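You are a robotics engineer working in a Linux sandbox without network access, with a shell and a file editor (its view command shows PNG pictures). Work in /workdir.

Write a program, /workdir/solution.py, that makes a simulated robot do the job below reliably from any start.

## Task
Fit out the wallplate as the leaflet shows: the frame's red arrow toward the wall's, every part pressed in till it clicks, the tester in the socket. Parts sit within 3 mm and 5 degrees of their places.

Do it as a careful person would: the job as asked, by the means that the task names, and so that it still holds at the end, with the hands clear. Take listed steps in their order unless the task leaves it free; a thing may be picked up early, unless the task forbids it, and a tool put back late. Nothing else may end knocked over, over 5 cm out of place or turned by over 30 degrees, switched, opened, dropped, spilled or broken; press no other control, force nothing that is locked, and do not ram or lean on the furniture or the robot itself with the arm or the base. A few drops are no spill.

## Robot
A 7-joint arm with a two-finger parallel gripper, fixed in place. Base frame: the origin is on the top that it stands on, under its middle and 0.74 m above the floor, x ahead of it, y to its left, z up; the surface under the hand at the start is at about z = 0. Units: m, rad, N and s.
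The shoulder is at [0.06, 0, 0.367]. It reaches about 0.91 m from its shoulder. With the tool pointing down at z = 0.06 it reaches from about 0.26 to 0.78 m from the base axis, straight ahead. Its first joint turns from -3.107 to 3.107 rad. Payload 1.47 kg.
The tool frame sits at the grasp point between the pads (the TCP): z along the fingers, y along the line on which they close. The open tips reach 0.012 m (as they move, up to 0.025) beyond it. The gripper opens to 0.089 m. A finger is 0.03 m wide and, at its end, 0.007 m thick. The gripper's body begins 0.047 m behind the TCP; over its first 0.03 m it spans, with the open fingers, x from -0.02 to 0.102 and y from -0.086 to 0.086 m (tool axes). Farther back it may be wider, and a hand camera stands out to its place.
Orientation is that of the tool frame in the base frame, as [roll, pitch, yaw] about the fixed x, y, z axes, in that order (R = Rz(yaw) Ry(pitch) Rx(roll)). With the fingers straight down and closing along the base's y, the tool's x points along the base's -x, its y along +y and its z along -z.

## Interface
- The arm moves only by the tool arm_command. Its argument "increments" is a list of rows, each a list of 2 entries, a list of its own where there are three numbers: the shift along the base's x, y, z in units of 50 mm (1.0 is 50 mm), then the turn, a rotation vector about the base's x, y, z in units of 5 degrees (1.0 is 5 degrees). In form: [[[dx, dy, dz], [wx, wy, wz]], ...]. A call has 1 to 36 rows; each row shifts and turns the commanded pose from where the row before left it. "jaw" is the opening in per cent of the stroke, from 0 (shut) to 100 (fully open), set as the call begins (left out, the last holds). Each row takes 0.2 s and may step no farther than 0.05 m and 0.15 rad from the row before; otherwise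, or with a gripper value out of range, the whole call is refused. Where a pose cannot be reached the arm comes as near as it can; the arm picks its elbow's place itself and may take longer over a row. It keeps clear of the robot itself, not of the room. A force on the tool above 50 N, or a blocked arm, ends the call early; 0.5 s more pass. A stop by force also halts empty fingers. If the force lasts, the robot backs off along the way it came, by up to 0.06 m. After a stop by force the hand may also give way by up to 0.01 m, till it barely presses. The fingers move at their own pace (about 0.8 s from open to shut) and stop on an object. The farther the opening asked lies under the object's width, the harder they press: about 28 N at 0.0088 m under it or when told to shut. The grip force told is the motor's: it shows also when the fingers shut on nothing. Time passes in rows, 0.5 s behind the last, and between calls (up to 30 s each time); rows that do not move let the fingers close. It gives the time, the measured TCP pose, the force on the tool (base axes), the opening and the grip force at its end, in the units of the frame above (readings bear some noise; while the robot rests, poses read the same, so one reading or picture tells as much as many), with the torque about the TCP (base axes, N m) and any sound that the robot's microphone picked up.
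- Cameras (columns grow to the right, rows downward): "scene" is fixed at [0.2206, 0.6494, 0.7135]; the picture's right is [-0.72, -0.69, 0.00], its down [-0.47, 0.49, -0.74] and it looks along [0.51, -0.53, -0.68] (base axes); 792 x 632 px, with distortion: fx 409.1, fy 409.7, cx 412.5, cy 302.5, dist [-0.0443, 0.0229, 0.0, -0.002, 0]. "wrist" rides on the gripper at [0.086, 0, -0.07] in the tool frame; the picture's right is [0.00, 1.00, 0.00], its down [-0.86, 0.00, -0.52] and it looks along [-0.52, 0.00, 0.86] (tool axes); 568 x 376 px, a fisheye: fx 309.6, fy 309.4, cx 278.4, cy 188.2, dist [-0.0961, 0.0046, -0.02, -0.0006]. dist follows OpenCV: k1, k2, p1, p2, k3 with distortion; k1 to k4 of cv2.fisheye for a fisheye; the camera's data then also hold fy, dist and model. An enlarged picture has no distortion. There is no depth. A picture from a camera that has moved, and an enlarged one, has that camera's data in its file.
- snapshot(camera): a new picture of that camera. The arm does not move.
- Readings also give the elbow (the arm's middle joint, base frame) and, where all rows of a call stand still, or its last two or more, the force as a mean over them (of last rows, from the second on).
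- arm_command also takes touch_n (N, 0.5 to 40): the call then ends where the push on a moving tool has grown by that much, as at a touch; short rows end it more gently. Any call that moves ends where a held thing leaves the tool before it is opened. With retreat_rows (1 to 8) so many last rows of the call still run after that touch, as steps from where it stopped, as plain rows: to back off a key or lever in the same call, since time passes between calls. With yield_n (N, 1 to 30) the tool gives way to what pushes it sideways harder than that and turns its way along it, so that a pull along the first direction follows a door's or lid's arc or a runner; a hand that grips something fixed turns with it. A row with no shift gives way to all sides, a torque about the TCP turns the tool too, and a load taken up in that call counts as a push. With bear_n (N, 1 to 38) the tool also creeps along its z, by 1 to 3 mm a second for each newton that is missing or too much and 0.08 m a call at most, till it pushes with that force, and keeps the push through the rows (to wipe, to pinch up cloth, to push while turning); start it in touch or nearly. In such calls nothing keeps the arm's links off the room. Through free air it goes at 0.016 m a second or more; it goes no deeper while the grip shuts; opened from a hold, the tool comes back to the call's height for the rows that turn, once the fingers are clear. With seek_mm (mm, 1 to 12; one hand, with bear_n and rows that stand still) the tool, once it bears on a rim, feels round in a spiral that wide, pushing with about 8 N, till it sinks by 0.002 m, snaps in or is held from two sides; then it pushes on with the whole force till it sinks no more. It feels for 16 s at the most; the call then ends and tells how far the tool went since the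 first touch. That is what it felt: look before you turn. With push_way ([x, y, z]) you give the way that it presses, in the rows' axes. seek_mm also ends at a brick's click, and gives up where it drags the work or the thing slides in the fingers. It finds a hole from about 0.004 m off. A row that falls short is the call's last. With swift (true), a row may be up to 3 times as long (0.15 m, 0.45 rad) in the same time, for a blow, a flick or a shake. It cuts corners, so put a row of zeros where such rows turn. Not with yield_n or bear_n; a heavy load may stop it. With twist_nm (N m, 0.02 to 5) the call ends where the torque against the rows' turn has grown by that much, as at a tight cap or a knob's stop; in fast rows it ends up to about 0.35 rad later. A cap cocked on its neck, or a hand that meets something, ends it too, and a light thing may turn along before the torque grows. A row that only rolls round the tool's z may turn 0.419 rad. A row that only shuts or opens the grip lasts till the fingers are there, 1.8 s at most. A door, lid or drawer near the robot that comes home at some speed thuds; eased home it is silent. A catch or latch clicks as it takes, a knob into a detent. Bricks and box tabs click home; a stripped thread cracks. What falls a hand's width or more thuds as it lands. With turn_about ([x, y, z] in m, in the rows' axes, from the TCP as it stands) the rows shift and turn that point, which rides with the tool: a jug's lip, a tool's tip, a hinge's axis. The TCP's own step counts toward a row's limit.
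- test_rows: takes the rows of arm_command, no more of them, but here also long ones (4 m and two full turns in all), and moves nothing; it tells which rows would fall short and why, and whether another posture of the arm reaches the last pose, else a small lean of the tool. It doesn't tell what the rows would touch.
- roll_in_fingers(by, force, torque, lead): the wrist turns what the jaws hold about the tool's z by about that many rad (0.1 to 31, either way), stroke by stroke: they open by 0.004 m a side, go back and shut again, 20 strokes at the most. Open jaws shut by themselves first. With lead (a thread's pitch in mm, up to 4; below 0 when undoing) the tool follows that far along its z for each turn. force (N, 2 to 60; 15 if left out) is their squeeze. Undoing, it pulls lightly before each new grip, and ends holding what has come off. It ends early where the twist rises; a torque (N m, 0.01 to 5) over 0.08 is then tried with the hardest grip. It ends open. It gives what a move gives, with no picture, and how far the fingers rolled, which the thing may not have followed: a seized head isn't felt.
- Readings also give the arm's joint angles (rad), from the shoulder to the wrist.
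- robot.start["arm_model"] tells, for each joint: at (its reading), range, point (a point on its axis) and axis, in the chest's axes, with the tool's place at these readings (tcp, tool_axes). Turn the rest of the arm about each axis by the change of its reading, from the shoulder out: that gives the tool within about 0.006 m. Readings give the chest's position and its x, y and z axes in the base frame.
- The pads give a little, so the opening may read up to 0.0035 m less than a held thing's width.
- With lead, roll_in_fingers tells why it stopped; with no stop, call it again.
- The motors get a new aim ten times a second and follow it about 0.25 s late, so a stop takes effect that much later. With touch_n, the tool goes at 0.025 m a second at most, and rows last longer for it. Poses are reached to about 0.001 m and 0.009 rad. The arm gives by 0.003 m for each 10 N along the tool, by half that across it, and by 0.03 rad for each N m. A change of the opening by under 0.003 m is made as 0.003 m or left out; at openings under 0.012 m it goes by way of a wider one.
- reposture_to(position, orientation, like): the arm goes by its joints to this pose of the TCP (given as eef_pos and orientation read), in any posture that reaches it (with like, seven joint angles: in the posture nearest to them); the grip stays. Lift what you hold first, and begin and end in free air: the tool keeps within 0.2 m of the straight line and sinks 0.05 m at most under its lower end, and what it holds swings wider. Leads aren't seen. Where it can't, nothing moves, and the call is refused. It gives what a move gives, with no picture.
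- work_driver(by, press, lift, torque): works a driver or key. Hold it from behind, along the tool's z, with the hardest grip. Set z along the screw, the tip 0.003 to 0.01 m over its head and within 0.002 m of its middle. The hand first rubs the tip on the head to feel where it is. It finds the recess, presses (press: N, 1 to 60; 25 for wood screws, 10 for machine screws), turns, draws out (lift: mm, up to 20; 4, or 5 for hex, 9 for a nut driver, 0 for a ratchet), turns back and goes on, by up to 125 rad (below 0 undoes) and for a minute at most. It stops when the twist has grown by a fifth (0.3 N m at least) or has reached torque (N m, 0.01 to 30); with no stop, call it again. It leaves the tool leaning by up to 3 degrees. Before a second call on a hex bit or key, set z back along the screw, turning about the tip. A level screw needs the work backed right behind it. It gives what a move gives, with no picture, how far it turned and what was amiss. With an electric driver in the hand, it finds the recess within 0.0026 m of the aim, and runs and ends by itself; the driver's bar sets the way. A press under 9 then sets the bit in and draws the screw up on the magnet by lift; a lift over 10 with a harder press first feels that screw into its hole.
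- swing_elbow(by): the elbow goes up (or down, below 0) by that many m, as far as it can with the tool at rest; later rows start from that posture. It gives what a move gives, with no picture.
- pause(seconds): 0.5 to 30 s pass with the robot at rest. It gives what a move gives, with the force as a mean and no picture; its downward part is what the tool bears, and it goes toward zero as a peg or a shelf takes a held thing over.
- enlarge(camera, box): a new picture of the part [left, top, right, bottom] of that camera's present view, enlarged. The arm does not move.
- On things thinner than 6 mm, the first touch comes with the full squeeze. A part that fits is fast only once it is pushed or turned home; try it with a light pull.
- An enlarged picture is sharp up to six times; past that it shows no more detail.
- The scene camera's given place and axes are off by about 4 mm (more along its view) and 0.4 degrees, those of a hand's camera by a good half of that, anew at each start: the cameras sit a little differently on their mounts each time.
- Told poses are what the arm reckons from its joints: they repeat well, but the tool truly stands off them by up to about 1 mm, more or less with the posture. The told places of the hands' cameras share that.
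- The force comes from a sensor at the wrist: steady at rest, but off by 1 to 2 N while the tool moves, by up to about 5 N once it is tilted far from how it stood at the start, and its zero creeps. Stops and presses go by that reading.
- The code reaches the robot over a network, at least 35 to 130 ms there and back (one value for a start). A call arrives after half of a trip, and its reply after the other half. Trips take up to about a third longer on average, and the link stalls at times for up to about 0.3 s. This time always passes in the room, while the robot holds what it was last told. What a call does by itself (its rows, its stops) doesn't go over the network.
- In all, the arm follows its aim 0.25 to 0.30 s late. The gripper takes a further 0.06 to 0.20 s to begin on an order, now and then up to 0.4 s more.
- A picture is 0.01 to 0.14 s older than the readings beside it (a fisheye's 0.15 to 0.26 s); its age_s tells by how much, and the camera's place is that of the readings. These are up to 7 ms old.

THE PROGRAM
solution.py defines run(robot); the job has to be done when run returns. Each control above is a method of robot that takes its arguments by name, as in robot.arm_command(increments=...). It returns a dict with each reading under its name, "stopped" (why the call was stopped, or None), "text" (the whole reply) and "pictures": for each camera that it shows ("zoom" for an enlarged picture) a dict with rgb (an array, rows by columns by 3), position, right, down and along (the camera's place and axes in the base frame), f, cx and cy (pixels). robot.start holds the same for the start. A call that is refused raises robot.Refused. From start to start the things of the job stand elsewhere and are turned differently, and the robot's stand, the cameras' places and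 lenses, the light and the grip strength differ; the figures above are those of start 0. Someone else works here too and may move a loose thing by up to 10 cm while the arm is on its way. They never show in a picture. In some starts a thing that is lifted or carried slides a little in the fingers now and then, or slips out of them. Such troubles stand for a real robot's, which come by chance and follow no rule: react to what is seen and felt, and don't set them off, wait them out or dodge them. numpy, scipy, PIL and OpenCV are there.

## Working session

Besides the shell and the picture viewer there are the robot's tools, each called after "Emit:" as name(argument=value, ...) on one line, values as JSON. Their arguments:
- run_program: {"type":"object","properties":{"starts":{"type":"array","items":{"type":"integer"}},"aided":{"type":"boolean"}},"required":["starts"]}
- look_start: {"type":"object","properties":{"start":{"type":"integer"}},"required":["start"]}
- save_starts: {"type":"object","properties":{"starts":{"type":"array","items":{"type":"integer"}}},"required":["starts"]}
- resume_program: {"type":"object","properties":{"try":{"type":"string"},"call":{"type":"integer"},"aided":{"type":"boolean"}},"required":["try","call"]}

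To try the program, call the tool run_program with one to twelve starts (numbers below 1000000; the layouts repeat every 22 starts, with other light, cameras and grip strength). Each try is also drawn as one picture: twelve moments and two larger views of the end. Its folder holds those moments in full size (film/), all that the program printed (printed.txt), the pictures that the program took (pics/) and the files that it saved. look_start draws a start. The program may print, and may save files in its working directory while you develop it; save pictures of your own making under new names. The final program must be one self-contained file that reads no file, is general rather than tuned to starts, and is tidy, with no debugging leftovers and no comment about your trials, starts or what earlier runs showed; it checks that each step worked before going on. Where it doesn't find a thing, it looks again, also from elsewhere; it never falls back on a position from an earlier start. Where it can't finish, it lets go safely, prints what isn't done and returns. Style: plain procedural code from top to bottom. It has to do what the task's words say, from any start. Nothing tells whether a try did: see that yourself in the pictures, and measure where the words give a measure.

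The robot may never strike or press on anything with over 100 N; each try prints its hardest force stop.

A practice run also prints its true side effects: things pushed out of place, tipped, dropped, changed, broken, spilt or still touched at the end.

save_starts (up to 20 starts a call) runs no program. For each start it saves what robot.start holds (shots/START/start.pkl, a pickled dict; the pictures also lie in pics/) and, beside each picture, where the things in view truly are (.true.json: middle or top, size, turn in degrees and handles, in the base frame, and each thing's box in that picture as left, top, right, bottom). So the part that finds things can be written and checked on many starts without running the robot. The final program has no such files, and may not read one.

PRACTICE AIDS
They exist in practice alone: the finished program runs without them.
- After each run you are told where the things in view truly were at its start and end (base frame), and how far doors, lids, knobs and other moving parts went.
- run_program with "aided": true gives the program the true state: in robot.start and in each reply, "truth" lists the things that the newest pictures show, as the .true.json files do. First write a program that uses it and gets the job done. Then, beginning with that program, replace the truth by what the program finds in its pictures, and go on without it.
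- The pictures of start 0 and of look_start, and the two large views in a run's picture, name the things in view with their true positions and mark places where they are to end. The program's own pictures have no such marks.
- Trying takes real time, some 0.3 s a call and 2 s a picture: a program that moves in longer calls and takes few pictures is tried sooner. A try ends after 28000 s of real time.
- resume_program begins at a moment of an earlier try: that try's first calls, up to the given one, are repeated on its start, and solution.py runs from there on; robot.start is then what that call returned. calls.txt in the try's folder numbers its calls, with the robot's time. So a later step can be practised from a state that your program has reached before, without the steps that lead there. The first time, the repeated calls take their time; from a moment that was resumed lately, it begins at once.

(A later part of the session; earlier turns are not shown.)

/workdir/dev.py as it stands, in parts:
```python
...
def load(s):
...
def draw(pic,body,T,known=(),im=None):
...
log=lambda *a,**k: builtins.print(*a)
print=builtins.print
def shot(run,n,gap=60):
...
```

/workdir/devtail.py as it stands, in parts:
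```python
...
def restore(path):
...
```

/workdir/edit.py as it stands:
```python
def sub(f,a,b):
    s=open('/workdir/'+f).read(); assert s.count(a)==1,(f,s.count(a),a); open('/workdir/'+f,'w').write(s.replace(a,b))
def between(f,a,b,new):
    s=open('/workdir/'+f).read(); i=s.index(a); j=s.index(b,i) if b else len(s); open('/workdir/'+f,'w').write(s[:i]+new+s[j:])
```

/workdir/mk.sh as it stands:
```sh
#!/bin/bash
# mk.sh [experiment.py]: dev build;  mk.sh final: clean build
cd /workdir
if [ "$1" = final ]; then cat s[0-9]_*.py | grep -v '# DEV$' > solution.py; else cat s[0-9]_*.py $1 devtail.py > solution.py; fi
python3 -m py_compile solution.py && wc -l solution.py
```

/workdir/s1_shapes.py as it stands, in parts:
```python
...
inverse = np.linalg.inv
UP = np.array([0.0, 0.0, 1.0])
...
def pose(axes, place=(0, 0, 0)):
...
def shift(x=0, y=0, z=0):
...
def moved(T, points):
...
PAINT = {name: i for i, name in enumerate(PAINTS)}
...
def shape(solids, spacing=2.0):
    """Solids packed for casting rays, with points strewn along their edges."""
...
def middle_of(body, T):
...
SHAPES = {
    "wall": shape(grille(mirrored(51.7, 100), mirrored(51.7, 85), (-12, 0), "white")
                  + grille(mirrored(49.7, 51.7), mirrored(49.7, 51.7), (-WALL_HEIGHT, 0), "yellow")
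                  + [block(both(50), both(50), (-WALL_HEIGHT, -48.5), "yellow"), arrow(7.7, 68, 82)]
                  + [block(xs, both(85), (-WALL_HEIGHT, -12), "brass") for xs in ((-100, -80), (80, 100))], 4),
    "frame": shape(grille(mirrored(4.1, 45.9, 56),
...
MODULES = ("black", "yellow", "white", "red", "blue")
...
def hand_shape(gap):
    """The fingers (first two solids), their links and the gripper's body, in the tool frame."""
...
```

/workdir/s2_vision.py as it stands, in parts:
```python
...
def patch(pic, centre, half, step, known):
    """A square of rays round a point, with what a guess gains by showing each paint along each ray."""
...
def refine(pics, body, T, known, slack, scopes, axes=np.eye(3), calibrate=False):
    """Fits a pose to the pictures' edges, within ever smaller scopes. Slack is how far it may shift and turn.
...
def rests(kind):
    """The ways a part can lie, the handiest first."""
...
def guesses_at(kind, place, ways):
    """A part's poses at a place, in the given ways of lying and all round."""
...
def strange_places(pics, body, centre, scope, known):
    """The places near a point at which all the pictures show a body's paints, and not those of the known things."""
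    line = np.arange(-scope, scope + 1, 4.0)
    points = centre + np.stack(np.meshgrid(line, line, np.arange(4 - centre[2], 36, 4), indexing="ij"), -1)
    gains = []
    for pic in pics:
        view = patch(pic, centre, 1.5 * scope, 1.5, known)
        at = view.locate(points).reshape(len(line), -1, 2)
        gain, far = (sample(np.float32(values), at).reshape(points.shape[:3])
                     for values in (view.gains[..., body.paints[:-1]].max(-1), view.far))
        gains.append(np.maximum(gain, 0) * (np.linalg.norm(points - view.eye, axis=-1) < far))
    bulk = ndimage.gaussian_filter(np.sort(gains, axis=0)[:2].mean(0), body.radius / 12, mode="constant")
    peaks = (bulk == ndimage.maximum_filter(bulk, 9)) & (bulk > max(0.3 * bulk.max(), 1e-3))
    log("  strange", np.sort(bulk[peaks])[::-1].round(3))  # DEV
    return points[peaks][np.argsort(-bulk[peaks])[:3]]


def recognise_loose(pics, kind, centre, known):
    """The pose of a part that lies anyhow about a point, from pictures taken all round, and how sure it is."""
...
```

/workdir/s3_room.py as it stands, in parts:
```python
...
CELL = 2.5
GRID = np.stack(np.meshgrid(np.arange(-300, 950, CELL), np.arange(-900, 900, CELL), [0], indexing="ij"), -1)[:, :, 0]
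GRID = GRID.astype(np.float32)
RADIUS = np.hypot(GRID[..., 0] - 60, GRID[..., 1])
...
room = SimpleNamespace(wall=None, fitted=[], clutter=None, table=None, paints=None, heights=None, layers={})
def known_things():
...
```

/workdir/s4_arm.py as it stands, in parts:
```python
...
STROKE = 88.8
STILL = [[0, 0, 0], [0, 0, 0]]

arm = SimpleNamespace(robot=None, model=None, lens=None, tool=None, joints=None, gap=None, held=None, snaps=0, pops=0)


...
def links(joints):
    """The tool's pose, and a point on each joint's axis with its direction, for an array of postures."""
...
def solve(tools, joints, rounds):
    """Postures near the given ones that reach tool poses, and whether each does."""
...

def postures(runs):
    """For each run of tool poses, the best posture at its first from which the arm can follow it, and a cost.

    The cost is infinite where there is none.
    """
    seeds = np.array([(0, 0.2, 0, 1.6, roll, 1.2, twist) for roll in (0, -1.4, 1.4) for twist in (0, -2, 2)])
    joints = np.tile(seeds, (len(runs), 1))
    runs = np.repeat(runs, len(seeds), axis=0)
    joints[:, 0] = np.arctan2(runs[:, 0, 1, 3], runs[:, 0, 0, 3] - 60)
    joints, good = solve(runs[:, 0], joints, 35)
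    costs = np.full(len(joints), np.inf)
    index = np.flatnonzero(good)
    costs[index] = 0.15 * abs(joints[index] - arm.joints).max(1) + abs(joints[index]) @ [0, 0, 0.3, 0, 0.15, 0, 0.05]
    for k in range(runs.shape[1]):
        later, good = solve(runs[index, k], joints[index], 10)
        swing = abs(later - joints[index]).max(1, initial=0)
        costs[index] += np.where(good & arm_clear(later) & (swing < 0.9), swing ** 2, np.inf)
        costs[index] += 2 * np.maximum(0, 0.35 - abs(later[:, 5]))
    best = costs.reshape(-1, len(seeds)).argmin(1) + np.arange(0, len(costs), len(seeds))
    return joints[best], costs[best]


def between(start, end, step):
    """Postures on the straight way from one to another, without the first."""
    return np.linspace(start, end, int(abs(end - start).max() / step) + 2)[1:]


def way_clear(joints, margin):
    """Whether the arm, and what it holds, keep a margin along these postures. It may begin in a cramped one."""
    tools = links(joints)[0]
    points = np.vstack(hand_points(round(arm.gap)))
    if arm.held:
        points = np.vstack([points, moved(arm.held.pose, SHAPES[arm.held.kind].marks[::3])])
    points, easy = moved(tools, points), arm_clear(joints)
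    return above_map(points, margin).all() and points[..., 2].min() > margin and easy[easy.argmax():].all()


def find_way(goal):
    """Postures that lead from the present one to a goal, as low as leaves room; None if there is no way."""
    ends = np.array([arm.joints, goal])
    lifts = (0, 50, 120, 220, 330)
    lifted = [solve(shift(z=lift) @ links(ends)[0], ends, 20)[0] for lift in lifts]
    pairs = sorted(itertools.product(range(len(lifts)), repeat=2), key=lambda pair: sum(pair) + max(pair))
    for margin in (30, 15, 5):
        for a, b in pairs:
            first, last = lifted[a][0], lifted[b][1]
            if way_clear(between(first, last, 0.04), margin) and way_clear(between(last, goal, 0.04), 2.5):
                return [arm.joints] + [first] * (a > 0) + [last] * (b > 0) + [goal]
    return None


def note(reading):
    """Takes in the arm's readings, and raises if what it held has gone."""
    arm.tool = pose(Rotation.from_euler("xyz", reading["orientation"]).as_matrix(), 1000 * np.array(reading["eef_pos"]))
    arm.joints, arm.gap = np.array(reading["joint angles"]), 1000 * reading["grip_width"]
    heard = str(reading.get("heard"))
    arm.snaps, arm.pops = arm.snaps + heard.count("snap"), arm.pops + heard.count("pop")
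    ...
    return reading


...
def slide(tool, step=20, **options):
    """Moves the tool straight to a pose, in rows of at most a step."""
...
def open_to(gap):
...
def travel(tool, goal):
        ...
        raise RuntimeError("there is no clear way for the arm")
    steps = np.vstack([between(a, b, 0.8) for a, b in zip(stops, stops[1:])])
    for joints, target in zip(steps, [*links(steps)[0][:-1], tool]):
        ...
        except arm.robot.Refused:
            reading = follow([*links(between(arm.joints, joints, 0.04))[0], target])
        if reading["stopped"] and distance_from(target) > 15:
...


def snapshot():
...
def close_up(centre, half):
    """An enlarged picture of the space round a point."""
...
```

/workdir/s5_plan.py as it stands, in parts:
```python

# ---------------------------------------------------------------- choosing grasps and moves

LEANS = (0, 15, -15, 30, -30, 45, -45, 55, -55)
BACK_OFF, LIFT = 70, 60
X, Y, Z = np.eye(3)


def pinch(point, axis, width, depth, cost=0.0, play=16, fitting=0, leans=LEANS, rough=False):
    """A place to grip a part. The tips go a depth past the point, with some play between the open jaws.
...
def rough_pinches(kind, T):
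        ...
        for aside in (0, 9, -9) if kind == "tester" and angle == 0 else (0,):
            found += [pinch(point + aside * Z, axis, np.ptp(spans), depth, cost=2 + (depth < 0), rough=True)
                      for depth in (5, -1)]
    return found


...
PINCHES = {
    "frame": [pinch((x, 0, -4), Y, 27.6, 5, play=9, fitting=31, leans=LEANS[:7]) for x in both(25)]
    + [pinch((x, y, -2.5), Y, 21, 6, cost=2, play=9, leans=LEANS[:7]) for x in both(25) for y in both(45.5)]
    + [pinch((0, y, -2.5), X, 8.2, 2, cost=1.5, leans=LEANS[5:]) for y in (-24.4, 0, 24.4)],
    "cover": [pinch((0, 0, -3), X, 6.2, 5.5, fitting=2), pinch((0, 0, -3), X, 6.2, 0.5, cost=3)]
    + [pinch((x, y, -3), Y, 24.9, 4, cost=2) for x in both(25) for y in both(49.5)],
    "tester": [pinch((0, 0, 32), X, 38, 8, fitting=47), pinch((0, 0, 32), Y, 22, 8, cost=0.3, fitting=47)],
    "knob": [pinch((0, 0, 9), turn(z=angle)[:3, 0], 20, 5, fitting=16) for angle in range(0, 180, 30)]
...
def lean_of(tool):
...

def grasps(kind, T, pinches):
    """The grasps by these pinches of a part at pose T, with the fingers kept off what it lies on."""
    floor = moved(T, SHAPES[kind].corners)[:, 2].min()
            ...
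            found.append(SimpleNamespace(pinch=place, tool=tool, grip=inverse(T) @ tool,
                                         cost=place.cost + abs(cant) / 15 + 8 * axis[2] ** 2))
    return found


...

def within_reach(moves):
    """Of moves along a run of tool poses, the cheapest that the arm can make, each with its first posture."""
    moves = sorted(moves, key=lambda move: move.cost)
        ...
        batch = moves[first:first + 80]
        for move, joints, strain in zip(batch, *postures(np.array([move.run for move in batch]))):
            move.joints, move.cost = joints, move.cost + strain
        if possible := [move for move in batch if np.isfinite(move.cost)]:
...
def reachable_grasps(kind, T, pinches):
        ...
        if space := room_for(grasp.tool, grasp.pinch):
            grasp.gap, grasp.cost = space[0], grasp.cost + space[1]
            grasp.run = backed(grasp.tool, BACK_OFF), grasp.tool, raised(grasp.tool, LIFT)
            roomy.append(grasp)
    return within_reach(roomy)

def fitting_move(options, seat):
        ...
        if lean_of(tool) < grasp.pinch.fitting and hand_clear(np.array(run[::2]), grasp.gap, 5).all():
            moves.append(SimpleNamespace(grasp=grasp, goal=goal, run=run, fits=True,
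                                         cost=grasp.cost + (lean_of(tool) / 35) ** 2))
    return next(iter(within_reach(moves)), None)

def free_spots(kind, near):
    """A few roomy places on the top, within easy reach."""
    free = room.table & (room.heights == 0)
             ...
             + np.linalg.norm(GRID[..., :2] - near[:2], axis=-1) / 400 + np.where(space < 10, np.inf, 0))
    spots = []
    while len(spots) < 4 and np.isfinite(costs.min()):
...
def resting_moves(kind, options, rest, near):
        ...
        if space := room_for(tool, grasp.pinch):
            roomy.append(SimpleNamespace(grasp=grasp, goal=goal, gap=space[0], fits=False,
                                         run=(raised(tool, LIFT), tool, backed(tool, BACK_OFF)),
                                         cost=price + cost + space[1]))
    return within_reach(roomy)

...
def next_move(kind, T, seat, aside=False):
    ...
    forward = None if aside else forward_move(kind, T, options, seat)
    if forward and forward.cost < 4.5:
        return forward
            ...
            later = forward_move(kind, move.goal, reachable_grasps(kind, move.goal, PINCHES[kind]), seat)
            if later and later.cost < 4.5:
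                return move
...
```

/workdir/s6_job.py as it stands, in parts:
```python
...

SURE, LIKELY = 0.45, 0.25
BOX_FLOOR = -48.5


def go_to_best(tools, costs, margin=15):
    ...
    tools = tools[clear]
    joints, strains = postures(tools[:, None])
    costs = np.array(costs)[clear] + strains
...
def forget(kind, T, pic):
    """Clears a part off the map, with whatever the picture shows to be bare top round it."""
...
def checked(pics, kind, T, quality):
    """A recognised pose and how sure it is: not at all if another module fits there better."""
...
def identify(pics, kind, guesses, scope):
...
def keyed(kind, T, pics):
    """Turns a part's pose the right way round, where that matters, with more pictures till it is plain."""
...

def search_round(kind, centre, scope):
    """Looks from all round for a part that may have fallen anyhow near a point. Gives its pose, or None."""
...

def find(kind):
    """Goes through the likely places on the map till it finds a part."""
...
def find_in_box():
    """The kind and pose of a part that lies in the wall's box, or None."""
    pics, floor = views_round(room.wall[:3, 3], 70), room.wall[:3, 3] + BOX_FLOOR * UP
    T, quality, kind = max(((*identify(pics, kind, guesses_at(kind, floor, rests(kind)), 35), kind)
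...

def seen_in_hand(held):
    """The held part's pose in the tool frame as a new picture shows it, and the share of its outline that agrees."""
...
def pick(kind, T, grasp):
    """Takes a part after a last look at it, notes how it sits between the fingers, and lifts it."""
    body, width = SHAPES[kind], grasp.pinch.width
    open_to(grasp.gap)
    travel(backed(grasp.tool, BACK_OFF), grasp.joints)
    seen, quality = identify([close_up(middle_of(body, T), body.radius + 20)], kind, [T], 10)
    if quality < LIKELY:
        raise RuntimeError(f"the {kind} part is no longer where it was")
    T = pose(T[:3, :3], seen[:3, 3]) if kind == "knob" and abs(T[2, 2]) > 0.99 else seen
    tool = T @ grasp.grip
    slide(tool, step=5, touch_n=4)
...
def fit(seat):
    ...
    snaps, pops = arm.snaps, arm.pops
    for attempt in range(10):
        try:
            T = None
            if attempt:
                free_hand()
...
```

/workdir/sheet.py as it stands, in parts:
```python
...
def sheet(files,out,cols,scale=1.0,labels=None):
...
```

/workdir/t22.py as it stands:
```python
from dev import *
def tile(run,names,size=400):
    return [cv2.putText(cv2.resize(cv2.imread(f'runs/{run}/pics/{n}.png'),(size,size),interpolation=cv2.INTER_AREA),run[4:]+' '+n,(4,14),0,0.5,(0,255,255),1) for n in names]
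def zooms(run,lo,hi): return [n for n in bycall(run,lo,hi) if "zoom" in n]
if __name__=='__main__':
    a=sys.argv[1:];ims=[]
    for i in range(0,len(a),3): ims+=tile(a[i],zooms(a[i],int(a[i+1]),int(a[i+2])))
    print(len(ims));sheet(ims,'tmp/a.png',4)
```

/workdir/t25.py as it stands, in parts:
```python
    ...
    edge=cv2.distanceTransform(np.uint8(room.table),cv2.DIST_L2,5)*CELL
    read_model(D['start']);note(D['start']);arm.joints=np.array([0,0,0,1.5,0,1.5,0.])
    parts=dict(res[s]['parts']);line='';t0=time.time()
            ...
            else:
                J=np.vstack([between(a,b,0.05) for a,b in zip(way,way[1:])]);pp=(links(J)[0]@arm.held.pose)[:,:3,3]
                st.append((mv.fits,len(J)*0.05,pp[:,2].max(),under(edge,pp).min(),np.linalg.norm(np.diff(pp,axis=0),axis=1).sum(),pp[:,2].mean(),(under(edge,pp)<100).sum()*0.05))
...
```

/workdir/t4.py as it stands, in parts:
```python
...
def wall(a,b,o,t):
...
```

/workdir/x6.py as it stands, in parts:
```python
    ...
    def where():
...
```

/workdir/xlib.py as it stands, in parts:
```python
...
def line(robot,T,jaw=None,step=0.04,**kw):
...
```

```bash
cd /workdir && sed -i 's/    read_model(D\[/    arm.held=None;read_model(D[/' t25.py; (python3 t25.py 0 5 12 15 > /tmp/o1 &  python3 t25.py 8 13 18 20 > /tmp/o2; wait); cat /tmp/o1 /tmp/o2
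```

```text
0  fra:F0/0(0.8) bla:s30/55(3.2)F0/0(0.6) yel:s0/0(1.1)s29/55(2.5)F0/0(0.6) whi:r14/15(4.1)s45/40(2.3)F0/0(0.7) red:s0/0(1.5)s29/55(2.4)F0/0(0.7) whi:s0/0(0.9)s29/55(2.5)F0/0(0.6) blu:r0/0(3.8)s45/40(2.4)F0/0(0.5) cov:F0/0(1.2) tes:F55/35(3.8) kno:F15/14(0.5) 23
5  fra:F0/0(0.6) bla:s15/15(0.9)s29/55(2.4)F0/0(0.6) yel:s0/0(1.0)s29/55(2.5)F0/0(0.7) whi:s15/15(1.1)s45/40(2.3)F0/0(0.7) red:s45/40(2.8)F0/0(0.5) whi:s0/0(0.7)s45/40(2.3)F0/0(0.5) blu:s15/15(2.4)s45/40(2.5)F0/0(0.6) cov:F0/0(1.3) tes:s15/14(2.4)F54/34(3.1) kno:F15/14(1.8) 21
12  fra:F0/0(0.5) bla:s30/55(2.4)F0/0(0.7) yel:s45/45(5.2)s29/55(2.5)F0/0(0.6) whi:s0/0(0.8)s29/55(2.4)F0/0(0.7) red:r0/0(3.7)s29/55(3.0)F0/0(1.1) whi:s15/15(1.2)s45/40(2.1)F0/0(0.7) blu:r0/0(4.3)s29/55(2.4)F0/0(0.7) cov:F0/0(1.1) tes:r17/17(4.9)F45/44(4.0) kno:F15/14(1.0) 28
15  fra:s45/45(8.5)F0/0(0.7) bla:s30/55(2.6)F0/0(0.8) yel:s45/40(2.5)F0/0(0.4) whi:s30/55(2.5)F0/0(0.8) red:s15/15(2.6)s45/40(2.8)F0/0(0.6) whi:s45/40(2.5)F0/0(0.4) blu:s15/15(2.5)s45/40(2.4)F0/0(0.6) cov:F0/0(1.0) tes:s15/14(1.4)F45/44(3.4) kno:F0/0(0.6) 19
swing, top, edge, length, mean z, swing near the edge
fits 0 45 mean [  2.1  138.76 127.14 339.12 100.01   0.51] p10 [ 0.8 72.3 41.  89.9 72.   0. ] p90 [  2.8 202.  210.  502.  123.5   1.6]
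fits 1 40 mean [  1.62 177.05 199.93 349.96 140.3    0.  ] p10 [  0.6 148.5 125.8 247.6 120.8   0. ] p90 [  2.8 220.5 261.5 424.2 162.2   0. ]
8  fra:s0/0(5.3)F0/0(0.6) bla:s30/55(4.1)F0/0(0.8) yel:s0/0(4.6)s29/55(2.8)F0/0(0.8) whi:s0/0(1.3)s29/55(3.2)F0/0(0.7) red:s30/55(3.5)F0/0(1.1) whi:s30/30(2.4)s45/40(2.2)F0/0(0.4) blu:s45/40(2.6)F0/0(0.5) cov:F0/0(1.5) tes:s15/14(0.7)F54/34(3.1) kno:F15/14(0.6) 15
13  fra:F0/0(0.6) bla:s45/40(2.5)F0/0(0.6) yel:s0/0(0.8)s45/40(2.2)F0/0(0.6) whi:s15/14(2.9)s45/40(2.5)F0/0(0.6) red:s45/40(2.8)F0/0(0.5) whi:s45/40(3.0)F0/0(0.5) blu:s30/55(2.4)F0/0(0.6) cov:F0/0(2.2) tes:s15/14(1.5)F44/44(3.7) kno:F15/14(0.5) 16
18  fra:F0/0(0.8) bla:s15/15(1.5)s45/40(3.3)F0/0(0.6) yel:s30/55(2.9)F0/0(0.7) whi:s0/0(1.3)s29/55(2.4)F0/0(0.6) red:s45/40(3.6)F0/0(0.8) whi:s15/15(1.2)s45/40(2.6)F0/0(1.0) blu:s15/14(1.3)s45/40(2.9)F0/0(0.8) cov:F0/0(1.7) tes:r45/45(7.4)F54/35(3.4) kno:F15/14(2.7) 22
20  fra:F0/0(0.4) bla:s45/40(3.9)F0/0(0.5) yel:s0/0(0.6)s29/55(2.7)F0/0(0.7) whi:s0/0(1.6)s45/40(3.6)F0/0(0.8) red:s0/0(1.9)s45/40(2.3)F0/0(0.6) whi:s55/30(3.5)F0/0(0.4) blu:s15/15(1.3)s29/55(3.0)F0/0(0.7) cov:F0/0(1.1) tes:r0/0(3.8)F45/45(3.7) kno:F0/0(0.5) 21
swing, top, edge, length, mean z, swing near the edge
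fits 0 42 mean [  2.15 170.59 124.03 413.12 121.03   0.32] p10 [  0.8  76.2  55.2 104.5  74.3   0. ] p90 [  3.2 212.2 206.2 711.6 162.3   1.2]
fits 1 40 mean [  1.68 184.64 190.43 383.5  145.96   0.03] p10 [  0.8 148.7 107.8 253.9 122.1   0. ] p90 [  3.3 238.2 286.6 681.7 206.4   0. ]
```

```bash
cd /workdir && cat > /tmp/ed.py <<'EOF'
exec(open('/workdir/edit.py').read())
between('s4_arm.py','def postures(runs):','    for k in range(runs.shape[1]):','''def postures(runs, starts, sloth=0.15):
    """For each run of tool poses, the best posture at its first from which the arm can follow it, and a cost.

    Sloth is the cost of each radian from the run's start posture. The cost is infinite where there is no posture.
    """
    seeds = np.array([(0, 0.2, 0, 1.6, roll, 1.2, twist) for roll in (0, -1.4, 1.4) for twist in (0, -2, 2)])
    joints = np.tile(seeds, (len(runs), 1))
    runs, starts = (np.repeat(values, len(seeds), axis=0) for values in (runs, starts))
    joints[:, 0] = np.arctan2(runs[:, 0, 1, 3], runs[:, 0, 0, 3] - 60)
    joints, good = solve(runs[:, 0], joints, 35)
    costs = sloth * abs(joints - starts).max(1) + abs(joints) @ [0, 0, 0.3, 0, 0.15, 0, 0.05]
    costs += np.where(good, arm.whim * DICE.uniform(-1, 1, len(costs) // len(seeds)).repeat(len(seeds)), np.inf)
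    index = np.flatnonzero(good)
''')
sub('s4_arm.py','''arm = SimpleNamespace(robot=None, model=None, lens=None, tool=None, joints=None, gap=None, held=None, snaps=0, pops=0)
''','''DICE = np.random.default_rng(0)

# Whim is how much chance enters the choice of views and grasps, so that one that failed is not taken for ever.
arm = SimpleNamespace(robot=None, model=None, lens=None, tool=None, joints=None, gap=None, held=None,
                      snaps=0, pops=0, whim=0)
''')
sub('s4_arm.py','STILL = [[0, 0, 0], [0, 0, 0]]\n\n','STILL = [[0, 0, 0], [0, 0, 0]]\n')
between('s4_arm.py','def between(start','def way_clear','''def through(stops, step):
    """Postures a step apart at most that lead through the given ones, without the first."""
    return np.vstack([np.linspace(a, b, int(abs(b - a).max() / step) + 2)[1:] for a, b in zip(stops, stops[1:])])


def straightened(first, last):
    """Postures that lead from one to another with the fingers near a straight line."""
    joints = np.vstack([first, through([first, last], 0.6)])
    tools = links(joints)[0]
    tools[:, :3, 3] = np.linspace(tools[0, :3, 3], tools[-1, :3, 3], len(tools))
    return list(solve(tools, joints, 15)[0])


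''')
between('s4_arm.py','''    for margin in (30, 15, 5):''','def note(','''    for margin, (a, b) in itertools.product((30, 15, 5), pairs):
        first, last = lifted[a][0], lifted[b][1]
        for stops in [straightened(first, last), [first, last]] if arm.held else [[first, last]]:
            if way_clear(through(stops, 0.04), margin) and way_clear(through([last, goal], 0.04), 2.5):
                return [arm.joints] * (a > 0) + stops + [goal] * (b > 0)
    return None


''')
sub('s4_arm.py','''    steps = np.vstack([between(a, b, 0.8) for a, b in zip(stops, stops[1:])])''','''    steps = through(stops, 0.8)''')
sub('s4_arm.py','between(arm.joints, joints, 0.04)','through([arm.joints, joints], 0.04)')
sub('s5_plan.py','''def within_reach(moves):
    """Of moves along a run of tool poses, the cheapest that the arm can make, each with its first posture."""''','''def within_reach(moves, sloth):
    """Of moves along a run of tool poses, the cheapest that the arm can make, each with its first posture."""''')
sub('s5_plan.py','''        for move, joints, strain in zip(batch, *postures(np.array([move.run for move in batch]))):
''','''        runs, starts = np.array([move.run for move in batch]), [move.start for move in batch]
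        for move, joints, strain in zip(batch, *postures(runs, starts, sloth)):
''')
sub('s5_plan.py','''            grasp.gap, grasp.cost = space[0], grasp.cost + space[1]
''','''            grasp.gap, grasp.cost, grasp.start = space[0], grasp.cost + space[1], arm.joints
''')
sub('s5_plan.py','''            roomy.append(grasp)
    return within_reach(roomy)''','''            roomy.append(grasp)
    return within_reach(roomy, 0.1)''')
sub('s5_plan.py','''goal=goal, run=run, fits=True,''','''goal=goal, run=run, start=grasp.joints, fits=True,''')
sub('s5_plan.py','next(iter(within_reach(moves)), None)','next(iter(within_reach(moves, 0.3)), None)')
sub('s5_plan.py','''gap=space[0], fits=False,''','''gap=space[0], start=grasp.joints, fits=False,''')
sub('s5_plan.py','''cost=price + cost + space[1]))
    return within_reach(roomy)''','''cost=price + cost + space[1]))
    return within_reach(roomy, 0.3)''')
between('s5_plan.py','''    """A few roomy places on the top''','    spots = []','''    """A few roomy places on the top, within easy reach and well in from its edges."""
    space, inland = (cv2.distanceTransform(np.uint8(cells), cv2.DIST_L2, 5) * CELL
                     for cells in (room.table & (room.heights == 0), room.table))
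    space -= SHAPES[kind].radius
    costs = (np.maximum(0, 70 - space) / 25 + np.maximum(0, abs(RADIUS - 490) - 80) / 40
             + np.maximum(0, 200 - inland) / 80 + np.linalg.norm(GRID[..., :2] - near[:2], axis=-1) / 400
             + np.where(space < 10, np.inf, 0))
''')
sub('s6_job.py','joints, strains = postures(tools[:, None])','joints, strains = postures(tools[:, None], [arm.joints] * len(tools))')
sub('s6_job.py','''    for attempt in range(10):
        try:
''','''    for attempt in range(10):
        arm.whim = np.clip(attempt - 1, 0, 3) / 2
        try:
''')
EOF
python3 /tmp/ed.py; sed -i 's/J=np.vstack(\[between(a,b,0.05) for a,b in zip(way,way\[1:\])\])/J=through(way,0.05)/' t25.py; (python3 t25.py 0 5 12 15 > /tmp/o1 &  python3 t25.py 8 13 18 20 > /tmp/o2; wait); cat /tmp/o1 /tmp/o2
```

```text
0  fra:F0/0(1.1) bla:s30/55(3.4)F0/0(0.6) yel:s0/0(1.1)s29/55(2.8)F0/0(0.4) whi:r14/15(4.2)s29/55(3.2)F0/0(0.6) red:s0/0(1.5)s29/55(2.9)F0/0(1.4) whi:s0/0(1.0)s29/55(3.0)F0/0(0.5) blu:r0/0(3.9)s45/40(3.0)F0/0(0.5) cov:F0/0(1.6) tes:F55/35(4.5) kno:F15/14(0.6) 18
5  fra:F0/0(0.7) bla:s15/15(1.0)s29/55(2.8)F0/0(0.5) yel:s0/0(1.0)s29/55(2.8)F0/0(0.5) whi:s15/15(1.0)s45/40(3.0)F0/0(0.8) red:s30/55(3.3)F0/0(1.2) whi:s0/0(0.7)s29/55(3.3)F0/0(0.5) blu:s15/15(2.7)s45/40(3.9)F0/0(0.8) cov:F0/0(1.5) tes:s15/14(2.4)F45/44(3.7) kno:F15/14(1.9) 16
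12  fra:F0/0(0.5) bla:s30/55(3.3)F0/0(0.5) yel:s45/45(5.5)s29/55(3.7)F0/0(0.5) whi:s0/0(0.9)s29/55(2.7)F0/0(0.6) red:s0/0(4.6)s29/55(2.8)F0/0(1.4) whi:s15/15(1.4)s29/55(3.4)F0/0(0.7) blu:r0/0(4.3)s29/55(2.7)F0/0(0.6) cov:F0/0(1.2) tes:r17/17(4.8)F45/44(4.3) kno:F15/14(1.1) 21
15  fra:s45/45(9.1)F0/0(1.2) bla:s30/55(4.2)F0/0(0.5) yel:s45/40(2.7)F0/0(0.4) whi:s30/55(3.1)F0/0(0.5) red:s15/15(3.0)s45/40(3.0)F0/0(1.3) whi:s45/40(2.7)F0/0(0.5) blu:s15/15(3.1)s29/55(3.0)F0/0(0.5) cov:F0/0(1.0) tes:s15/14(1.3)F54/34(3.6) kno:F0/0(0.6) 18
swing, top, edge, length, mean z, swing near the edge
fits 0 45 mean [  1.73 103.14 174.91 190.78  87.24   0.04] p10 [  0.5  72.3 108.4  41.1  70.1   0. ] p90 [  2.8 128.9 210.9 390.9 114.    0. ]
fits 1 40 mean [  1.47 169.04 218.14 317.4  134.76   0.  ] p10 [  0.6 148.5 169.7 240.8 120.8   0. ] p90 [  3.1 191.  266.  385.6 151.4   0. ]
8  fra:s0/0(6.2)F0/0(1.0) bla:s0/0(2.5)s45/40(4.4)F0/0(0.5) yel:s0/0(5.3)s45/40(4.2)F0/0(0.6) whi:s0/0(1.7)s45/40(4.2)F0/0(0.6) red:s0/0(2.7)s29/55(4.0)F0/0(1.4) whi:s30/30(3.5)s45/40(4.2)F0/0(0.4) blu:s45/40(2.9)F0/0(0.5) cov:F0/0(1.7) tes:s15/14(0.7)F45/44(3.8) kno:F15/14(0.7) 19
13  fra:F0/0(0.8) bla:s45/40(3.8)F0/0(0.6) yel:s0/0(1.7)s29/55(4.1)F0/0(0.5) whi:s15/14(3.4)s29/55(4.0)F0/0(0.9) red:s45/40(3.6)F0/0(0.5) whi:s45/40(3.7)F0/0(0.5) blu:s30/55(2.8)F0/0(0.5) cov:F0/0(2.7) tes:s15/14(1.6)F45/44(4.0) kno:F15/14(0.6) 14
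18  fra:F0/0(1.4) bla:s15/15(1.7)s45/40(3.7)F0/0(0.6) yel:s30/55(3.3)F0/0(0.5) whi:s0/0(1.3)s29/55(2.8)F0/0(0.5) red:s45/40(4.1)F0/0(1.4) whi:s15/15(1.6)s29/55(4.5)F0/0(0.9) blu:s15/14(1.3)s45/40(3.3)F0/0(0.9) cov:F0/0(1.9) tes:r45/45(7.6)F54/35(3.6) kno:F15/15(2.9) 18
20  fra:F0/0(0.5) bla:s45/40(4.2)F0/0(0.4) yel:s0/0(0.6)s29/55(2.8)F0/0(0.4) whi:s15/14(1.8)s45/40(2.9)F0/0(0.8) red:s0/0(1.9)s29/55(2.9)F0/0(1.4) whi:s45/40(3.8)F0/0(0.5) blu:s15/15(1.8)s45/40(2.6)F0/0(0.5) cov:F0/0(1.5) tes:r0/0(4.4)F44/45(4.2) kno:F0/0(0.5) 20
swing, top, edge, length, mean z, swing near the edge
fits 0 44 mean [  1.78 121.36 167.37 237.2   98.21   0.06] p10 [ 0.6 72.3 93.  43.  70.6  0. ] p90 [  3.3 192.  212.5 584.2 142.4   0.3]
fits 1 40 mean [  1.49 166.53 217.39 324.96 133.53   0.01] p10 [  0.6 149.5 150.  241.  122.5   0. ] p90 [  2.9 161.1 308.2 411.  142.2   0. ]
```

```bash
cd /workdir && cat > /tmp/ed.py <<'EOF'
exec(open('/workdir/edit.py').read())
sub('s5_plan.py','''            found += [pinch(point + aside * Z, axis, np.ptp(spans), depth, cost=2 + (depth < 0), rough=True)
                      for depth in (5, -1)]''','''            found += [pinch(point + aside * Z, axis, np.ptp(spans), depth, rough=True,
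                            cost=2 + (depth < 0) + 8 * (1 - abs(axis).max())) for depth in (5, -1)]''')
sub('s5_plan.py','''[pinch((0, y, -2.5), X, 8.2, 2, cost=1.5, leans=LEANS[5:]) for y in (-24.4, 0, 24.4)]''','''[pinch((0, y, 4), X, 8.2, 8.4, cost=1.5, leans=LEANS[5:]) for y in (-24.4, 0, 24.4)]''')
sub('s5_plan.py','''pinch((0, 0, 32), Y, 22, 8, cost=0.3, fitting=47)],''','''pinch((0, 0, 32), Y, 22, 8, cost=0.3, fitting=47),
               pinch((0, 0, -20), X, 23, 3, cost=1.5)],''')
sub('s5_plan.py','''def grasps(kind, T, pinches):
    """The grasps by these pinches of a part at pose T, with the fingers kept off what it lies on."""''','''def fingers_fit(kind, grip, width):
    """Whether the hand keeps out of a part that it grips at a width."""
    hand = hand_shape(round(width + 2))
    depths = moved(inverse(grip), SHAPES[kind].marks) @ hand.faces[:, :3].T + hand.faces[:, 3]
    return np.maximum.reduceat(depths, hand.starts[:-1], axis=1).min() > -0.3


def grasps(kind, T, pinches):
    """The grasps by these pinches of a part at pose T, with the fingers kept off what it lies on."""''')
sub('s5_plan.py','''                                         cost=place.cost + abs(cant) / 15 + 8 * axis[2] ** 2))
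    return found''','''                                         cost=place.cost + abs(cant) / 15 + 8 * axis[2] ** 2))
    return [grasp for grasp in found if grasp.pinch.rough or fingers_fit(kind, grasp.grip, grasp.pinch.width)]''')
sub('s5_plan.py','forward and forward.cost < 4.5','forward and forward.cost < ROOMY')
sub('s5_plan.py','later and later.cost < 4.5','later and later.cost < ROOMY')
sub('s5_plan.py','BACK_OFF, LIFT = 70, 60\n','BACK_OFF, LIFT = 70, 60\nROOMY = 5\n')
sub('s6_job.py','''    seen, quality = identify([close_up(middle_of(body, T), body.radius + 20)], kind, [T], 10)
    if quality < LIKELY:
        raise RuntimeError(f"the {kind} part is no longer where it was")
    T = pose(T[:3, :3], seen[:3, 3]) if kind == "knob" and abs(T[2, 2]) > 0.99 else seen
''','''    T = last_look(kind, T)
''')
sub('s6_job.py','''    body, width = SHAPES[kind], grasp.pinch.width
    open_to(grasp.gap)''','''    width = grasp.pinch.width
    open_to(grasp.gap)''')
sub('s6_job.py','''def seen_in_hand(held):''','''def last_look(kind, T):
    """A part's pose as it shows from where the hand is: by its edges alone, which glare spares, or else by its paints."""
    body = SHAPES[kind]
    pics = [close_up(middle_of(body, T), body.radius + 20)]
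    seen, quality = refine(pics, body, T, known_things(), (3, 3, 0.03, 0.1, 0.1, 3), (3, 2, 1.5, 1, 0.6))
    log("  last", round(quality, 2), (seen - T)[:3, 3].round(1))  # DEV
    if quality < 0.6:
        seen, quality = max((seen, quality - 0.2), identify(pics, kind, [T], 10), key=lambda item: item[1])
    if quality < LIKELY:
        raise RuntimeError(f"the {kind} part is no longer where it was")
    return pose(T[:3, :3], seen[:3, 3]) if kind == "knob" and abs(T[2, 2]) > 0.99 else seen


def seen_in_hand(held):''')
between('s6_job.py','def search_round','def find(kind)','''def loose_part(pics, kind, centre, scope):
    """The pose of a part that lies anyhow near a point, by pictures from all round; or None."""
    for place in strange_places(pics, SHAPES[kind], centre, scope, known_things()):
        T, quality = checked(pics, kind, *recognise_loose(pics, kind, place, known_things()))
        if quality > SURE:
            return T
    return None


def search_round(kind, centre, scope):
    """Looks from all round for a part that may have fallen near a point. Gives its pose, or None."""
    pics = views_round(centre, SHAPES[kind].radius + scope)
    if (T := loose_part(pics, kind, centre, scope)) is None:
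        return None
    forget(kind, T, pics[0])
    return keyed(kind, T, pics)


''')
between('s6_job.py','''    pics, floor = views_round(room.wall[:3, 3], 70)''','''

# ------''','''    pics = views_round(room.wall[:3, 3], 70)
    for kind in ("tester", "knob", *MODULES):
        if (T := loose_part(pics, kind, room.wall[:3, 3] - 20 * UP, 48)) is not None:
            return kind, T
    return None
''')
sub('s6_job.py','BOX_FLOOR = -48.5\n','')
EOF
python3 /tmp/ed.py; cat > t26.py <<'EOF'
from t22 import *
ims=[]
for run,lo,hi in (('020_start3',60,78),('020_start11',63,80),('020_start11',88,108),('020_start12',55,76),('020_start15',55,78),('020_start21',55,78)):
    restore(f'runs/{run}/state0.pkl');S=zooms(run,lo,hi)[:4];pics=[shot(run,n,88) for n in S];print(run,S);t=time.time()
    views_round=lambda *a: pics
    r=find_in_box();print(time.time()-t)
    if r:
        k,T=r;print(k,(inverse(room.wall)@T@shift(*SHAPES[k].middle))[:3,3].round(1),T[2,:3].round(2))
        ims+=[cv2.resize(draw(p,SHAPES[k],T,known_things()),(400,400)) for p in pics]
sheet(ims,'tmp/a.png',4)
for k in PINCHES:
    for rest in rests(k):
        real=fingers_fit;fingers_fit=lambda *a:True;a=grasps(k,rest,PINCHES[k]);fingers_fit=real
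        print(k,rest[2,:3].round(1),len(a),sorted({(tuple(g.pinch.point.tolist()),g.pinch.width,round(lean_of(g.tool))) for g in a if not real(k,g.grip,g.pinch.width)}))
EOF
python3 t26.py
```

```text
020_start3 ['074_zoom', '080_zoom', '091_zoom']Traceback (most recent call last):
  File "/workdir/t26.py", line 6, in <module>
    r=find_in_box();print(time.time()-t)
  File "<string>", line 1337, in find_in_box
  File "<string>", line 1198, in views_round
  File "<string>", line 1191, in look_at
  File "<string>", line 1157, in go_to_best
  File "<string>", line 779, in hand_clear
TypeError: type NoneType doesn't define __round__ method
```

```bash
cd /workdir && sed -i '1a import dev' t26.py && sed -i 's/    views_round=lambda/    dev.views_round=lambda/; s/real=fingers_fit;fingers_fit=lambda \*a:True;a=grasps(k,rest,PINCHES\[k\]);fingers_fit=real/real=fingers_fit;dev.fingers_fit=lambda *a:True;a=grasps(k,rest,PINCHES[k]);dev.fingers_fit=real/; s/,60,78)/,59,82)/; s/,63,80)/,63,84)/' t26.py && python3 t26.py
```

```text
020_start3 ['074_zoom', '080_zoom', '091_zoom', '096_zoom']
  strange [0.729]
  identify tester tester 0.2 [ 460.  -297.3   -2.2] [ 22.  43. 162.]
  strange []
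  strange [0.033]
  identify black black 0.0 [ 525.6 -337.4    6.7] [ -76.  -50. -133.]
  strange [0.042]
  identify yellow yellow 0.0 [ 512.  -332.8    5. ] [-19.   4.   0.]
  strange [0.037]
  identify white black 0.0 [ 521.6 -343.9   -1.5] [  23. -115.   43.]
  strange [0.036]
  identify red black 0.0 [ 520.8 -343.8   -0.2] [  23. -115.   43.]
  strange [0.032]
  identify blue black 0.0 [ 524.3 -335.8   10.6] [ -76.  -50. -133.]
95.28761529922485
020_start11 ['079_zoom', '085_zoom', '095_zoom', '098_zoom']
  strange [0.764]
  identify tester tester 0.34 [455.4 103.9 -11. ] [-19.   4. -54.]
  strange []
  strange [0.035]
  identify black yellow 0.0 [534.1 102.1  70.1] [-14. -91. -19.]
  strange [0.041]
  identify yellow yellow 0.0 [525.8 107.6  38.9] [ 13.  11. 175.]
  strange [0.038]
  identify white black 0.0 [555.7  78.9  24.2] [ 0.  0. 45.]
  strange [0.037]
  identify red white 0.0 [542.9  81.2  32.8] [111. -18. 119.]
  strange [0.035]
  identify blue yellow 0.0 [530.  102.7  73.9] [-23. -88. -26.]
92.4226222038269
020_start11 ['111_zoom', '118_zoom', '123_zoom', '126_zoom']
  strange [0.754]
  identify tester tester 0.32 [483.7 126.7 -13.5] [ 17.  -9. 125.]
  strange []
  strange [0.028]
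  identify black yellow 0.0 [505.4 116.3  24.5] [128.  -2. 125.]
  strange [0.035]
  identify yellow yellow 0.0 [526.1 112.4  23. ] [  2.   1. -90.]
  strange [0.03]
  identify white white 0.0 [546.9  93.4  71.8] [ 10. -24. 108.]
  strange [0.03]
  identify red yellow 0.0 [496.4 115.8  28.6] [-12. -90. -12.]
  strange [0.027]
  identify blue yellow 0.0 [502.7 112.5  18.7] [114. -26. 108.]
97.73796963691711
020_start12 ['073_zoom', '079_zoom', '090_zoom']
  strange [0.089]
  identify tester tester 0.0 [ 436.7 -308.2  -38.7] [145. -72.  21.]
  strange []
  strange [0.124]
  identify black black 0.0 [ 419.4 -320.4  -22.2] [-30. -61.  -7.]
  strange [0.139]
  identify yellow black 0.0 [ 418.5 -325.4  -17.6] [-21.  -9. -44.]
  strange [0.132]
  identify white black 0.0 [ 394.3 -342.4    4.1] [-10. -20.  -7.]
  strange [0.131]
  identify red yellow 0.0 [ 408.4 -330.    -3.1] [ -8. -98.  12.]
  strange [0.123]
  identify blue black 0.0 [ 420.3 -320.9  -25.1] [-22. -64.   7.]
69.16979885101318
020_start15 ['073_zoom', '079_zoom', '089_zoom']
  strange [0.078]
  identify tester tester 0.0 [606.1 241.5  -6.4] [ 107. -142.   -5.]
  strange []
  strange [0.098]
  identify black black 0.0 [616.2 250.6 -30.4] [ 35. -85.  35.]
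  strange [0.102]
  identify yellow yellow 0.0 [617.6 247.3 -13.6] [  6. -22.  30.]
  strange [0.101]
  identify white black 0.0 [620.6 256.9 -24.8] [-91. -52. -91.]
  strange [0.1]
  identify red black 0.0 [624.1 254.8 -25.3] [-110.  -30. -110.]
  strange [0.097]
  identify blue black 0.0 [616.8 250.4 -33.9] [ 47. -81.  47.]
71.40043449401855
020_start21 ['076_zoom', '082_zoom', '092_zoom', '096_zoom']
  strange [0.095]
  identify tester tester 0.0 [ 180.8 -527.1    5.8] [149. -64.  44.]
  strange []
  strange [0.125]
  identify black yellow 0.0 [ 182.7 -526.5   -5.5] [-29. -65. -39.]
  strange [0.135]
  identify yellow yellow 0.0 [ 171.8 -515.1   48.1] [ -3.   1. -46.]
  strange [0.131]
  identify white white 0.0 [ 148.2 -534.3    6.5] [ 31. -85.  40.]
  strange [0.13]
  identify red yellow 0.0 [ 176.9 -530.8  -14. ] [-71. -89. -27.]
  strange [0.124]
  identify blue yellow 0.0 [ 199.6 -537.4   -2.1] [ 68. -27. 139.]
103.76485443115234Traceback (most recent call last):
  File "/workdir/t26.py", line 11, in <module>
    sheet(ims,'tmp/a.png',4)
    ~~~~~^^^^^^^^^^^^^^^^^^^
  File "/workdir/sheet.py", line 5, in sheet
    h=max(i.shape[0] for i in ims);w=max(i.shape[1] for i in ims)
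ValueError: max() iterable argument is empty
```

```bash
cd /workdir && cat > /tmp/ed.py <<'EOF'
exec(open('/workdir/edit.py').read())
between('s6_job.py','def loose_part','def find(kind)','''def search_round(kind, centre, scope):
    """Looks from all round for a part that may have fallen anyhow near a point. Gives its pose, or None."""
    pics = views_round(centre, SHAPES[kind].radius + scope)
    for place in strange_places(pics, SHAPES[kind], centre, scope, known_things()):
        T, quality = checked(pics, kind, *recognise_loose(pics, kind, place, known_things()))
        if quality > SURE:
            forget(kind, T, pics[0])
            return keyed(kind, T, pics)
    return None


''')
between('s6_job.py','''    pics = views_round(room.wall[:3, 3], 70)''','''

# ------''','''    pics = views_round(room.wall[:3, 3], 70)
    found = [(*identify(pics, kind, guesses_at(kind, (*place[:2], BOX_FLOOR), [way]), 15), kind)
             for kind in (*MODULES, "tester", "knob")
             for place in strange_places(pics, SHAPES[kind], room.wall[:3, 3] - 20 * UP, 48, known_things())[:1]
             for way in rests(kind)]
    T, quality, kind = max(found, key=lambda item: item[1], default=(None, 0, None))
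    return (kind, T) if quality > LIKELY else None
''')
sub('s6_job.py','SURE, LIKELY = 0.45, 0.25\n','SURE, LIKELY = 0.45, 0.25\nBOX_FLOOR = 4\n')
sub('s2_vision.py','''view.gains[..., body.paints[:-1]].max(-1), view.far))''','''view.gains[..., paints].max(-1), view.far))''')
sub('s2_vision.py','''    gains = []
    for pic in pics:
        view = patch(pic, centre, 1.5''','''    paints, gains = [paint for paint in body.paints[:-1] if paint != PAINT["brass"]], []
    for pic in pics:
        view = patch(pic, centre, 1.5''')
sub('s2_vision.py','''(bulk > max(0.3 * bulk.max(), 1e-3))''','''(bulk > max(0.3 * bulk.max(), 2 / body.radius ** 1.2))''')
EOF
python3 /tmp/ed.py; sed -i "s/,55,76)/,55,82)/; s/,55,78)/,55,82)/g" t26.py; python3 t26.py
```

```text
020_start3 ['074_zoom', '080_zoom', '091_zoom', '096_zoom']
  strange []
  strange []
  strange []
  strange []
  strange []
  strange [0.717]
  identify tester tester 0.66 [ 489.7 -292.2   15.1] [ 59. -83. -83.]
  identify tester tester 0.22 [ 451.6 -267.3   23. ] [ 25.  87. -25.]
  identify tester tester 0.24 [ 471.1 -280.6   49. ] [ 40. 175.  -0.]
  strange []
10.277202367782593
tester [  2.   18.4 -37.4] [0. 1. 0.]
020_start11 ['079_zoom', '085_zoom', '095_zoom', '098_zoom']
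  strange []
  strange []
  strange []
  strange []
  strange []
  strange [0.751]
  identify tester tester 0.59 [477.1  93.5  15.1] [  35. -107. -107.]
  identify tester tester 0.16 [448.1 127.5  23. ] [ 34.  85. -34.]
  identify tester tester 0.19 [465.5 112.4  49. ] [ 82. 160.   0.]
  strange []
9.46739935874939
tester [ 25.  -11.2 -37.4] [ 0.  1. -0.]
020_start11 ['111_zoom', '118_zoom', '123_zoom', '126_zoom']
  strange []
  strange []
  strange []
  strange []
  strange []
  strange [0.748]
  identify tester tester 0.53 [500.7 103.2  15.1] [  35. -106. -106.]
  identify tester tester 0.18 [503.1 101.7  23. ] [-100.   42.  100.]
  identify tester tester 0.14 [485.4 119.2  49. ] [ 63. 169.  -0.]
  strange []
10.45951795578003
tester [  1.6  -1.2 -37.4] [ 0.  1. -0.]
020_start12 ['073_zoom', '079_zoom', '090_zoom', '095_zoom']
  strange []
  strange []
  strange []
  strange []
  strange []
  strange []
  strange []
0.4973902702331543
020_start15 ['073_zoom', '079_zoom', '089_zoom', '095_zoom']
  strange []
  strange []
  strange []
  strange []
  strange []
  strange []
  strange []
0.5511782169342041
020_start21 ['076_zoom', '082_zoom', '092_zoom', '096_zoom']
  strange []
  strange []
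  strange []
  strange []
  strange []
  strange []
  strange []
0.5597078800201416
frame [0. 0. 1.] 108 []
cover [0. 0. 1.] 108 []
tester [0. 1. 0.] 36 []
tester [-1.  0.  0.] 18 []
tester [ 0.  0. -1.] 54 []
knob [0. 0. 1.] 120 []
knob [ 0.  1. -0.] 66 []
knob [ 0.  0. -1.] 120 []
black [0. 0. 1.] 40 []
black [0.  1.  0.1] 36 []
black [-1.   0.   0.1] 36 []
black [-0.5  0.  -0.9] 36 []
yellow [0. 0. 1.] 40 []
yellow [0.  1.  0.1] 36 []
yellow [-1.   0.   0.1] 36 []
yellow [ 0.  0. -1.] 36 []
white [0. 0. 1.] 40 []
white [0.  1.  0.1] 36 []
white [-1.   0.   0.1] 36 []
white [ 0.  0. -1.] 36 []
red [0. 0. 1.] 40 []
red [0.  1.  0.1] 36 []
red [-1.   0.   0.1] 36 []
red [ 0.  0. -1.] 36 []
blue [0. 0. 1.] 40 []
blue [0.  1.  0.1] 36 []
blue [-1.   0.   0.1] 36 []
blue [-0.5  0.  -0.9] 36 []
```

```bash
cd /workdir && cat > t27.py <<'EOF'
from dev import *
import dev
def depth(kind,grip,width):
    hand = hand_shape(round(width + 2))
    d = moved(inverse(grip), SHAPES[kind].marks) @ hand.faces[:, :3].T + hand.faces[:, 3]
    return np.maximum.reduceat(d, hand.starts[:-1], axis=1).min()
dev.fingers_fit=lambda *a:True
for k,P in (('tester',PINCHES['tester'][2:]),('frame',[pinch((0, 0, -2.5), X, 8.2, 2, cost=1.5, leans=LEANS[5:])]),('frame',PINCHES['frame'][-1:]),('frame',PINCHES['frame'][:1]),('frame',PINCHES['frame'][2:3])):
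    print(k,[(round(lean_of(g.tool)),round(float(depth(k,g.grip,g.pinch.width)),1)) for g in grasps(k,rests(k)[0],P)[::2]])
EOF
python3 t27.py; (python3 t25.py 12 15 > /tmp/o1 &  python3 t25.py 8 18 > /tmp/o2; wait); cat /tmp/o1 /tmp/o2 | grep fra
```

```text
tester [(0, 1.0), (15, 1.0), (15, 1.0), (30, 1.0), (30, 1.0), (45, 1.0), (45, 1.0), (55, -0.1), (55, 1.0)]
frame [(45, -1.5), (45, -1.5), (55, -1.6), (55, -1.6)]
frame [(45, 0.9), (45, 0.9), (55, 0.9), (55, 0.9)]
frame [(0, 1.2), (15, 1.2), (15, 1.2), (30, 1.2), (30, 1.2), (45, 1.2), (45, 1.2)]
frame [(0, 1.0), (15, 1.0), (15, 1.0), (30, 1.0), (30, 1.0), (45, 1.0), (45, 1.0)]
12  fra:F0/0(0.5) bla:s30/55(3.3)F0/0(0.5) yel:s45/45(5.5)s29/55(3.7)F0/0(0.5) whi:s0/0(0.9)s29/55(2.7)F0/0(0.6) red:s0/0(4.6)s29/55(2.8)F0/0(1.4) whi:s15/15(1.4)s29/55(3.4)F0/0(0.7) blu:r0/0(6.7)s29/55(2.7)F0/0(0.6) cov:F0/0(1.2) tes:r17/17(4.8)F45/44(4.3) kno:F15/14(1.1) 26
15  fra:s45/45(9.1)F0/0(1.2) bla:s30/55(4.2)F0/0(0.5) yel:s45/40(2.7)F0/0(0.4) whi:s30/55(3.1)F0/0(0.5) red:s15/15(3.0)s45/40(3.0)F0/0(1.3) whi:s45/40(2.7)F0/0(0.5) blu:s15/15(3.1)s29/55(3.0)F0/0(0.5) cov:F0/0(1.0) tes:s15/14(1.3)F54/34(3.6) kno:F0/0(0.6) 17
8  fra:s0/0(6.2)F0/0(1.0) bla:s0/0(2.4)s45/40(4.7)F0/0(0.5) yel:s0/0(5.3)s45/40(4.2)F0/0(0.6) whi:s0/0(1.7)s45/40(4.2)F0/0(0.6) red:s0/0(2.7)s29/55(4.0)F0/0(1.4) whi:s30/30(3.5)s45/40(4.2)F0/0(0.4) blu:s45/40(2.9)F0/0(0.5) cov:F0/0(1.7) tes:s15/14(0.7)F45/44(3.8) kno:F15/14(0.7) 26
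18  fra:F0/0(1.4) bla:s15/15(1.7)s45/40(3.7)F0/0(0.6) yel:s30/55(3.3)F0/0(0.5) whi:s0/0(1.3)s29/55(2.8)F0/0(0.5) red:s45/40(4.1)F0/0(1.4) whi:s15/15(1.6)s29/55(4.5)F0/0(0.9) blu:s15/14(1.3)s45/40(3.3)F0/0(0.9) cov:F0/0(1.9) tes:s45/44(6.8)s0/0(0.4)F45/45(4.5) kno:F15/15(2.9) 20
```

```bash
cd /workdir && sed -i 's|2 / body.radius \*\* 1.2|1 / body.radius|' s2_vision.py && cat > x9.py <<'EOF'


DROPS = {}
def which_start():
    import pickle, glob
    mine = np.array(arm.robot.start['pictures']['scene']['position'])
    for f in glob.glob('/workdir/shots/*/start.pkl'):
        if np.allclose(pickle.load(open(f, 'rb'))['pictures']['scene']['position'], mine): return int(f.split('/')[-2])
    return -1
def hook(name, seat):
    if not DROPS:
        n = which_start(); rng = np.random.default_rng(100 + n + SALT); DROPS['n'] = n
        for k in rng.permutation(10)[:4 * (n in DROP_STARTS)]:
            DROPS[int(k)] = (rng.normal(size=2) * rng.choice([1, 10, 25]), rng.choice([0, 15, 40]))
    k = len(room.fitted)
    if k in DROPS:
        (x, y), z = DROPS.pop(k)
        slide(shift(0, 0, z + 5) @ arm.tool); slide(shift(x, y, 0) @ arm.tool)
        w = arm.held.width; arm.held = None; open_to(w + 6)
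        tr = [t for t in arm.robot.snapshot(camera='wrist')['truth'] if seat.kind in t['name']]
        log('  DROP', round(x), round(y), z, [(t.get('middle')) for t in tr])
        raise RuntimeError('dev drop')
DROP_STARTS, SALT = (2, 4, 5, 9, 10, 19), 0
EOF
./mk.sh x9.py; python3 -c "
import pickle;d=pickle.load(open('/workdir/shots/2/start.pkl','rb'));print(d['pictures']['scene']['position'], d.keys())"
```

```text
1699 solution.py
[0.0507 0.4996 0.7133] dict_keys(['stopped', 'text', 't', 'eef_pos', 'orientation', 'contact_force', 'moment', 'grip_width', 'grasp_force', 'joint angles', 'elbow', 'chest position', 'chest axes', 'pictures', 'arm_model'])
```

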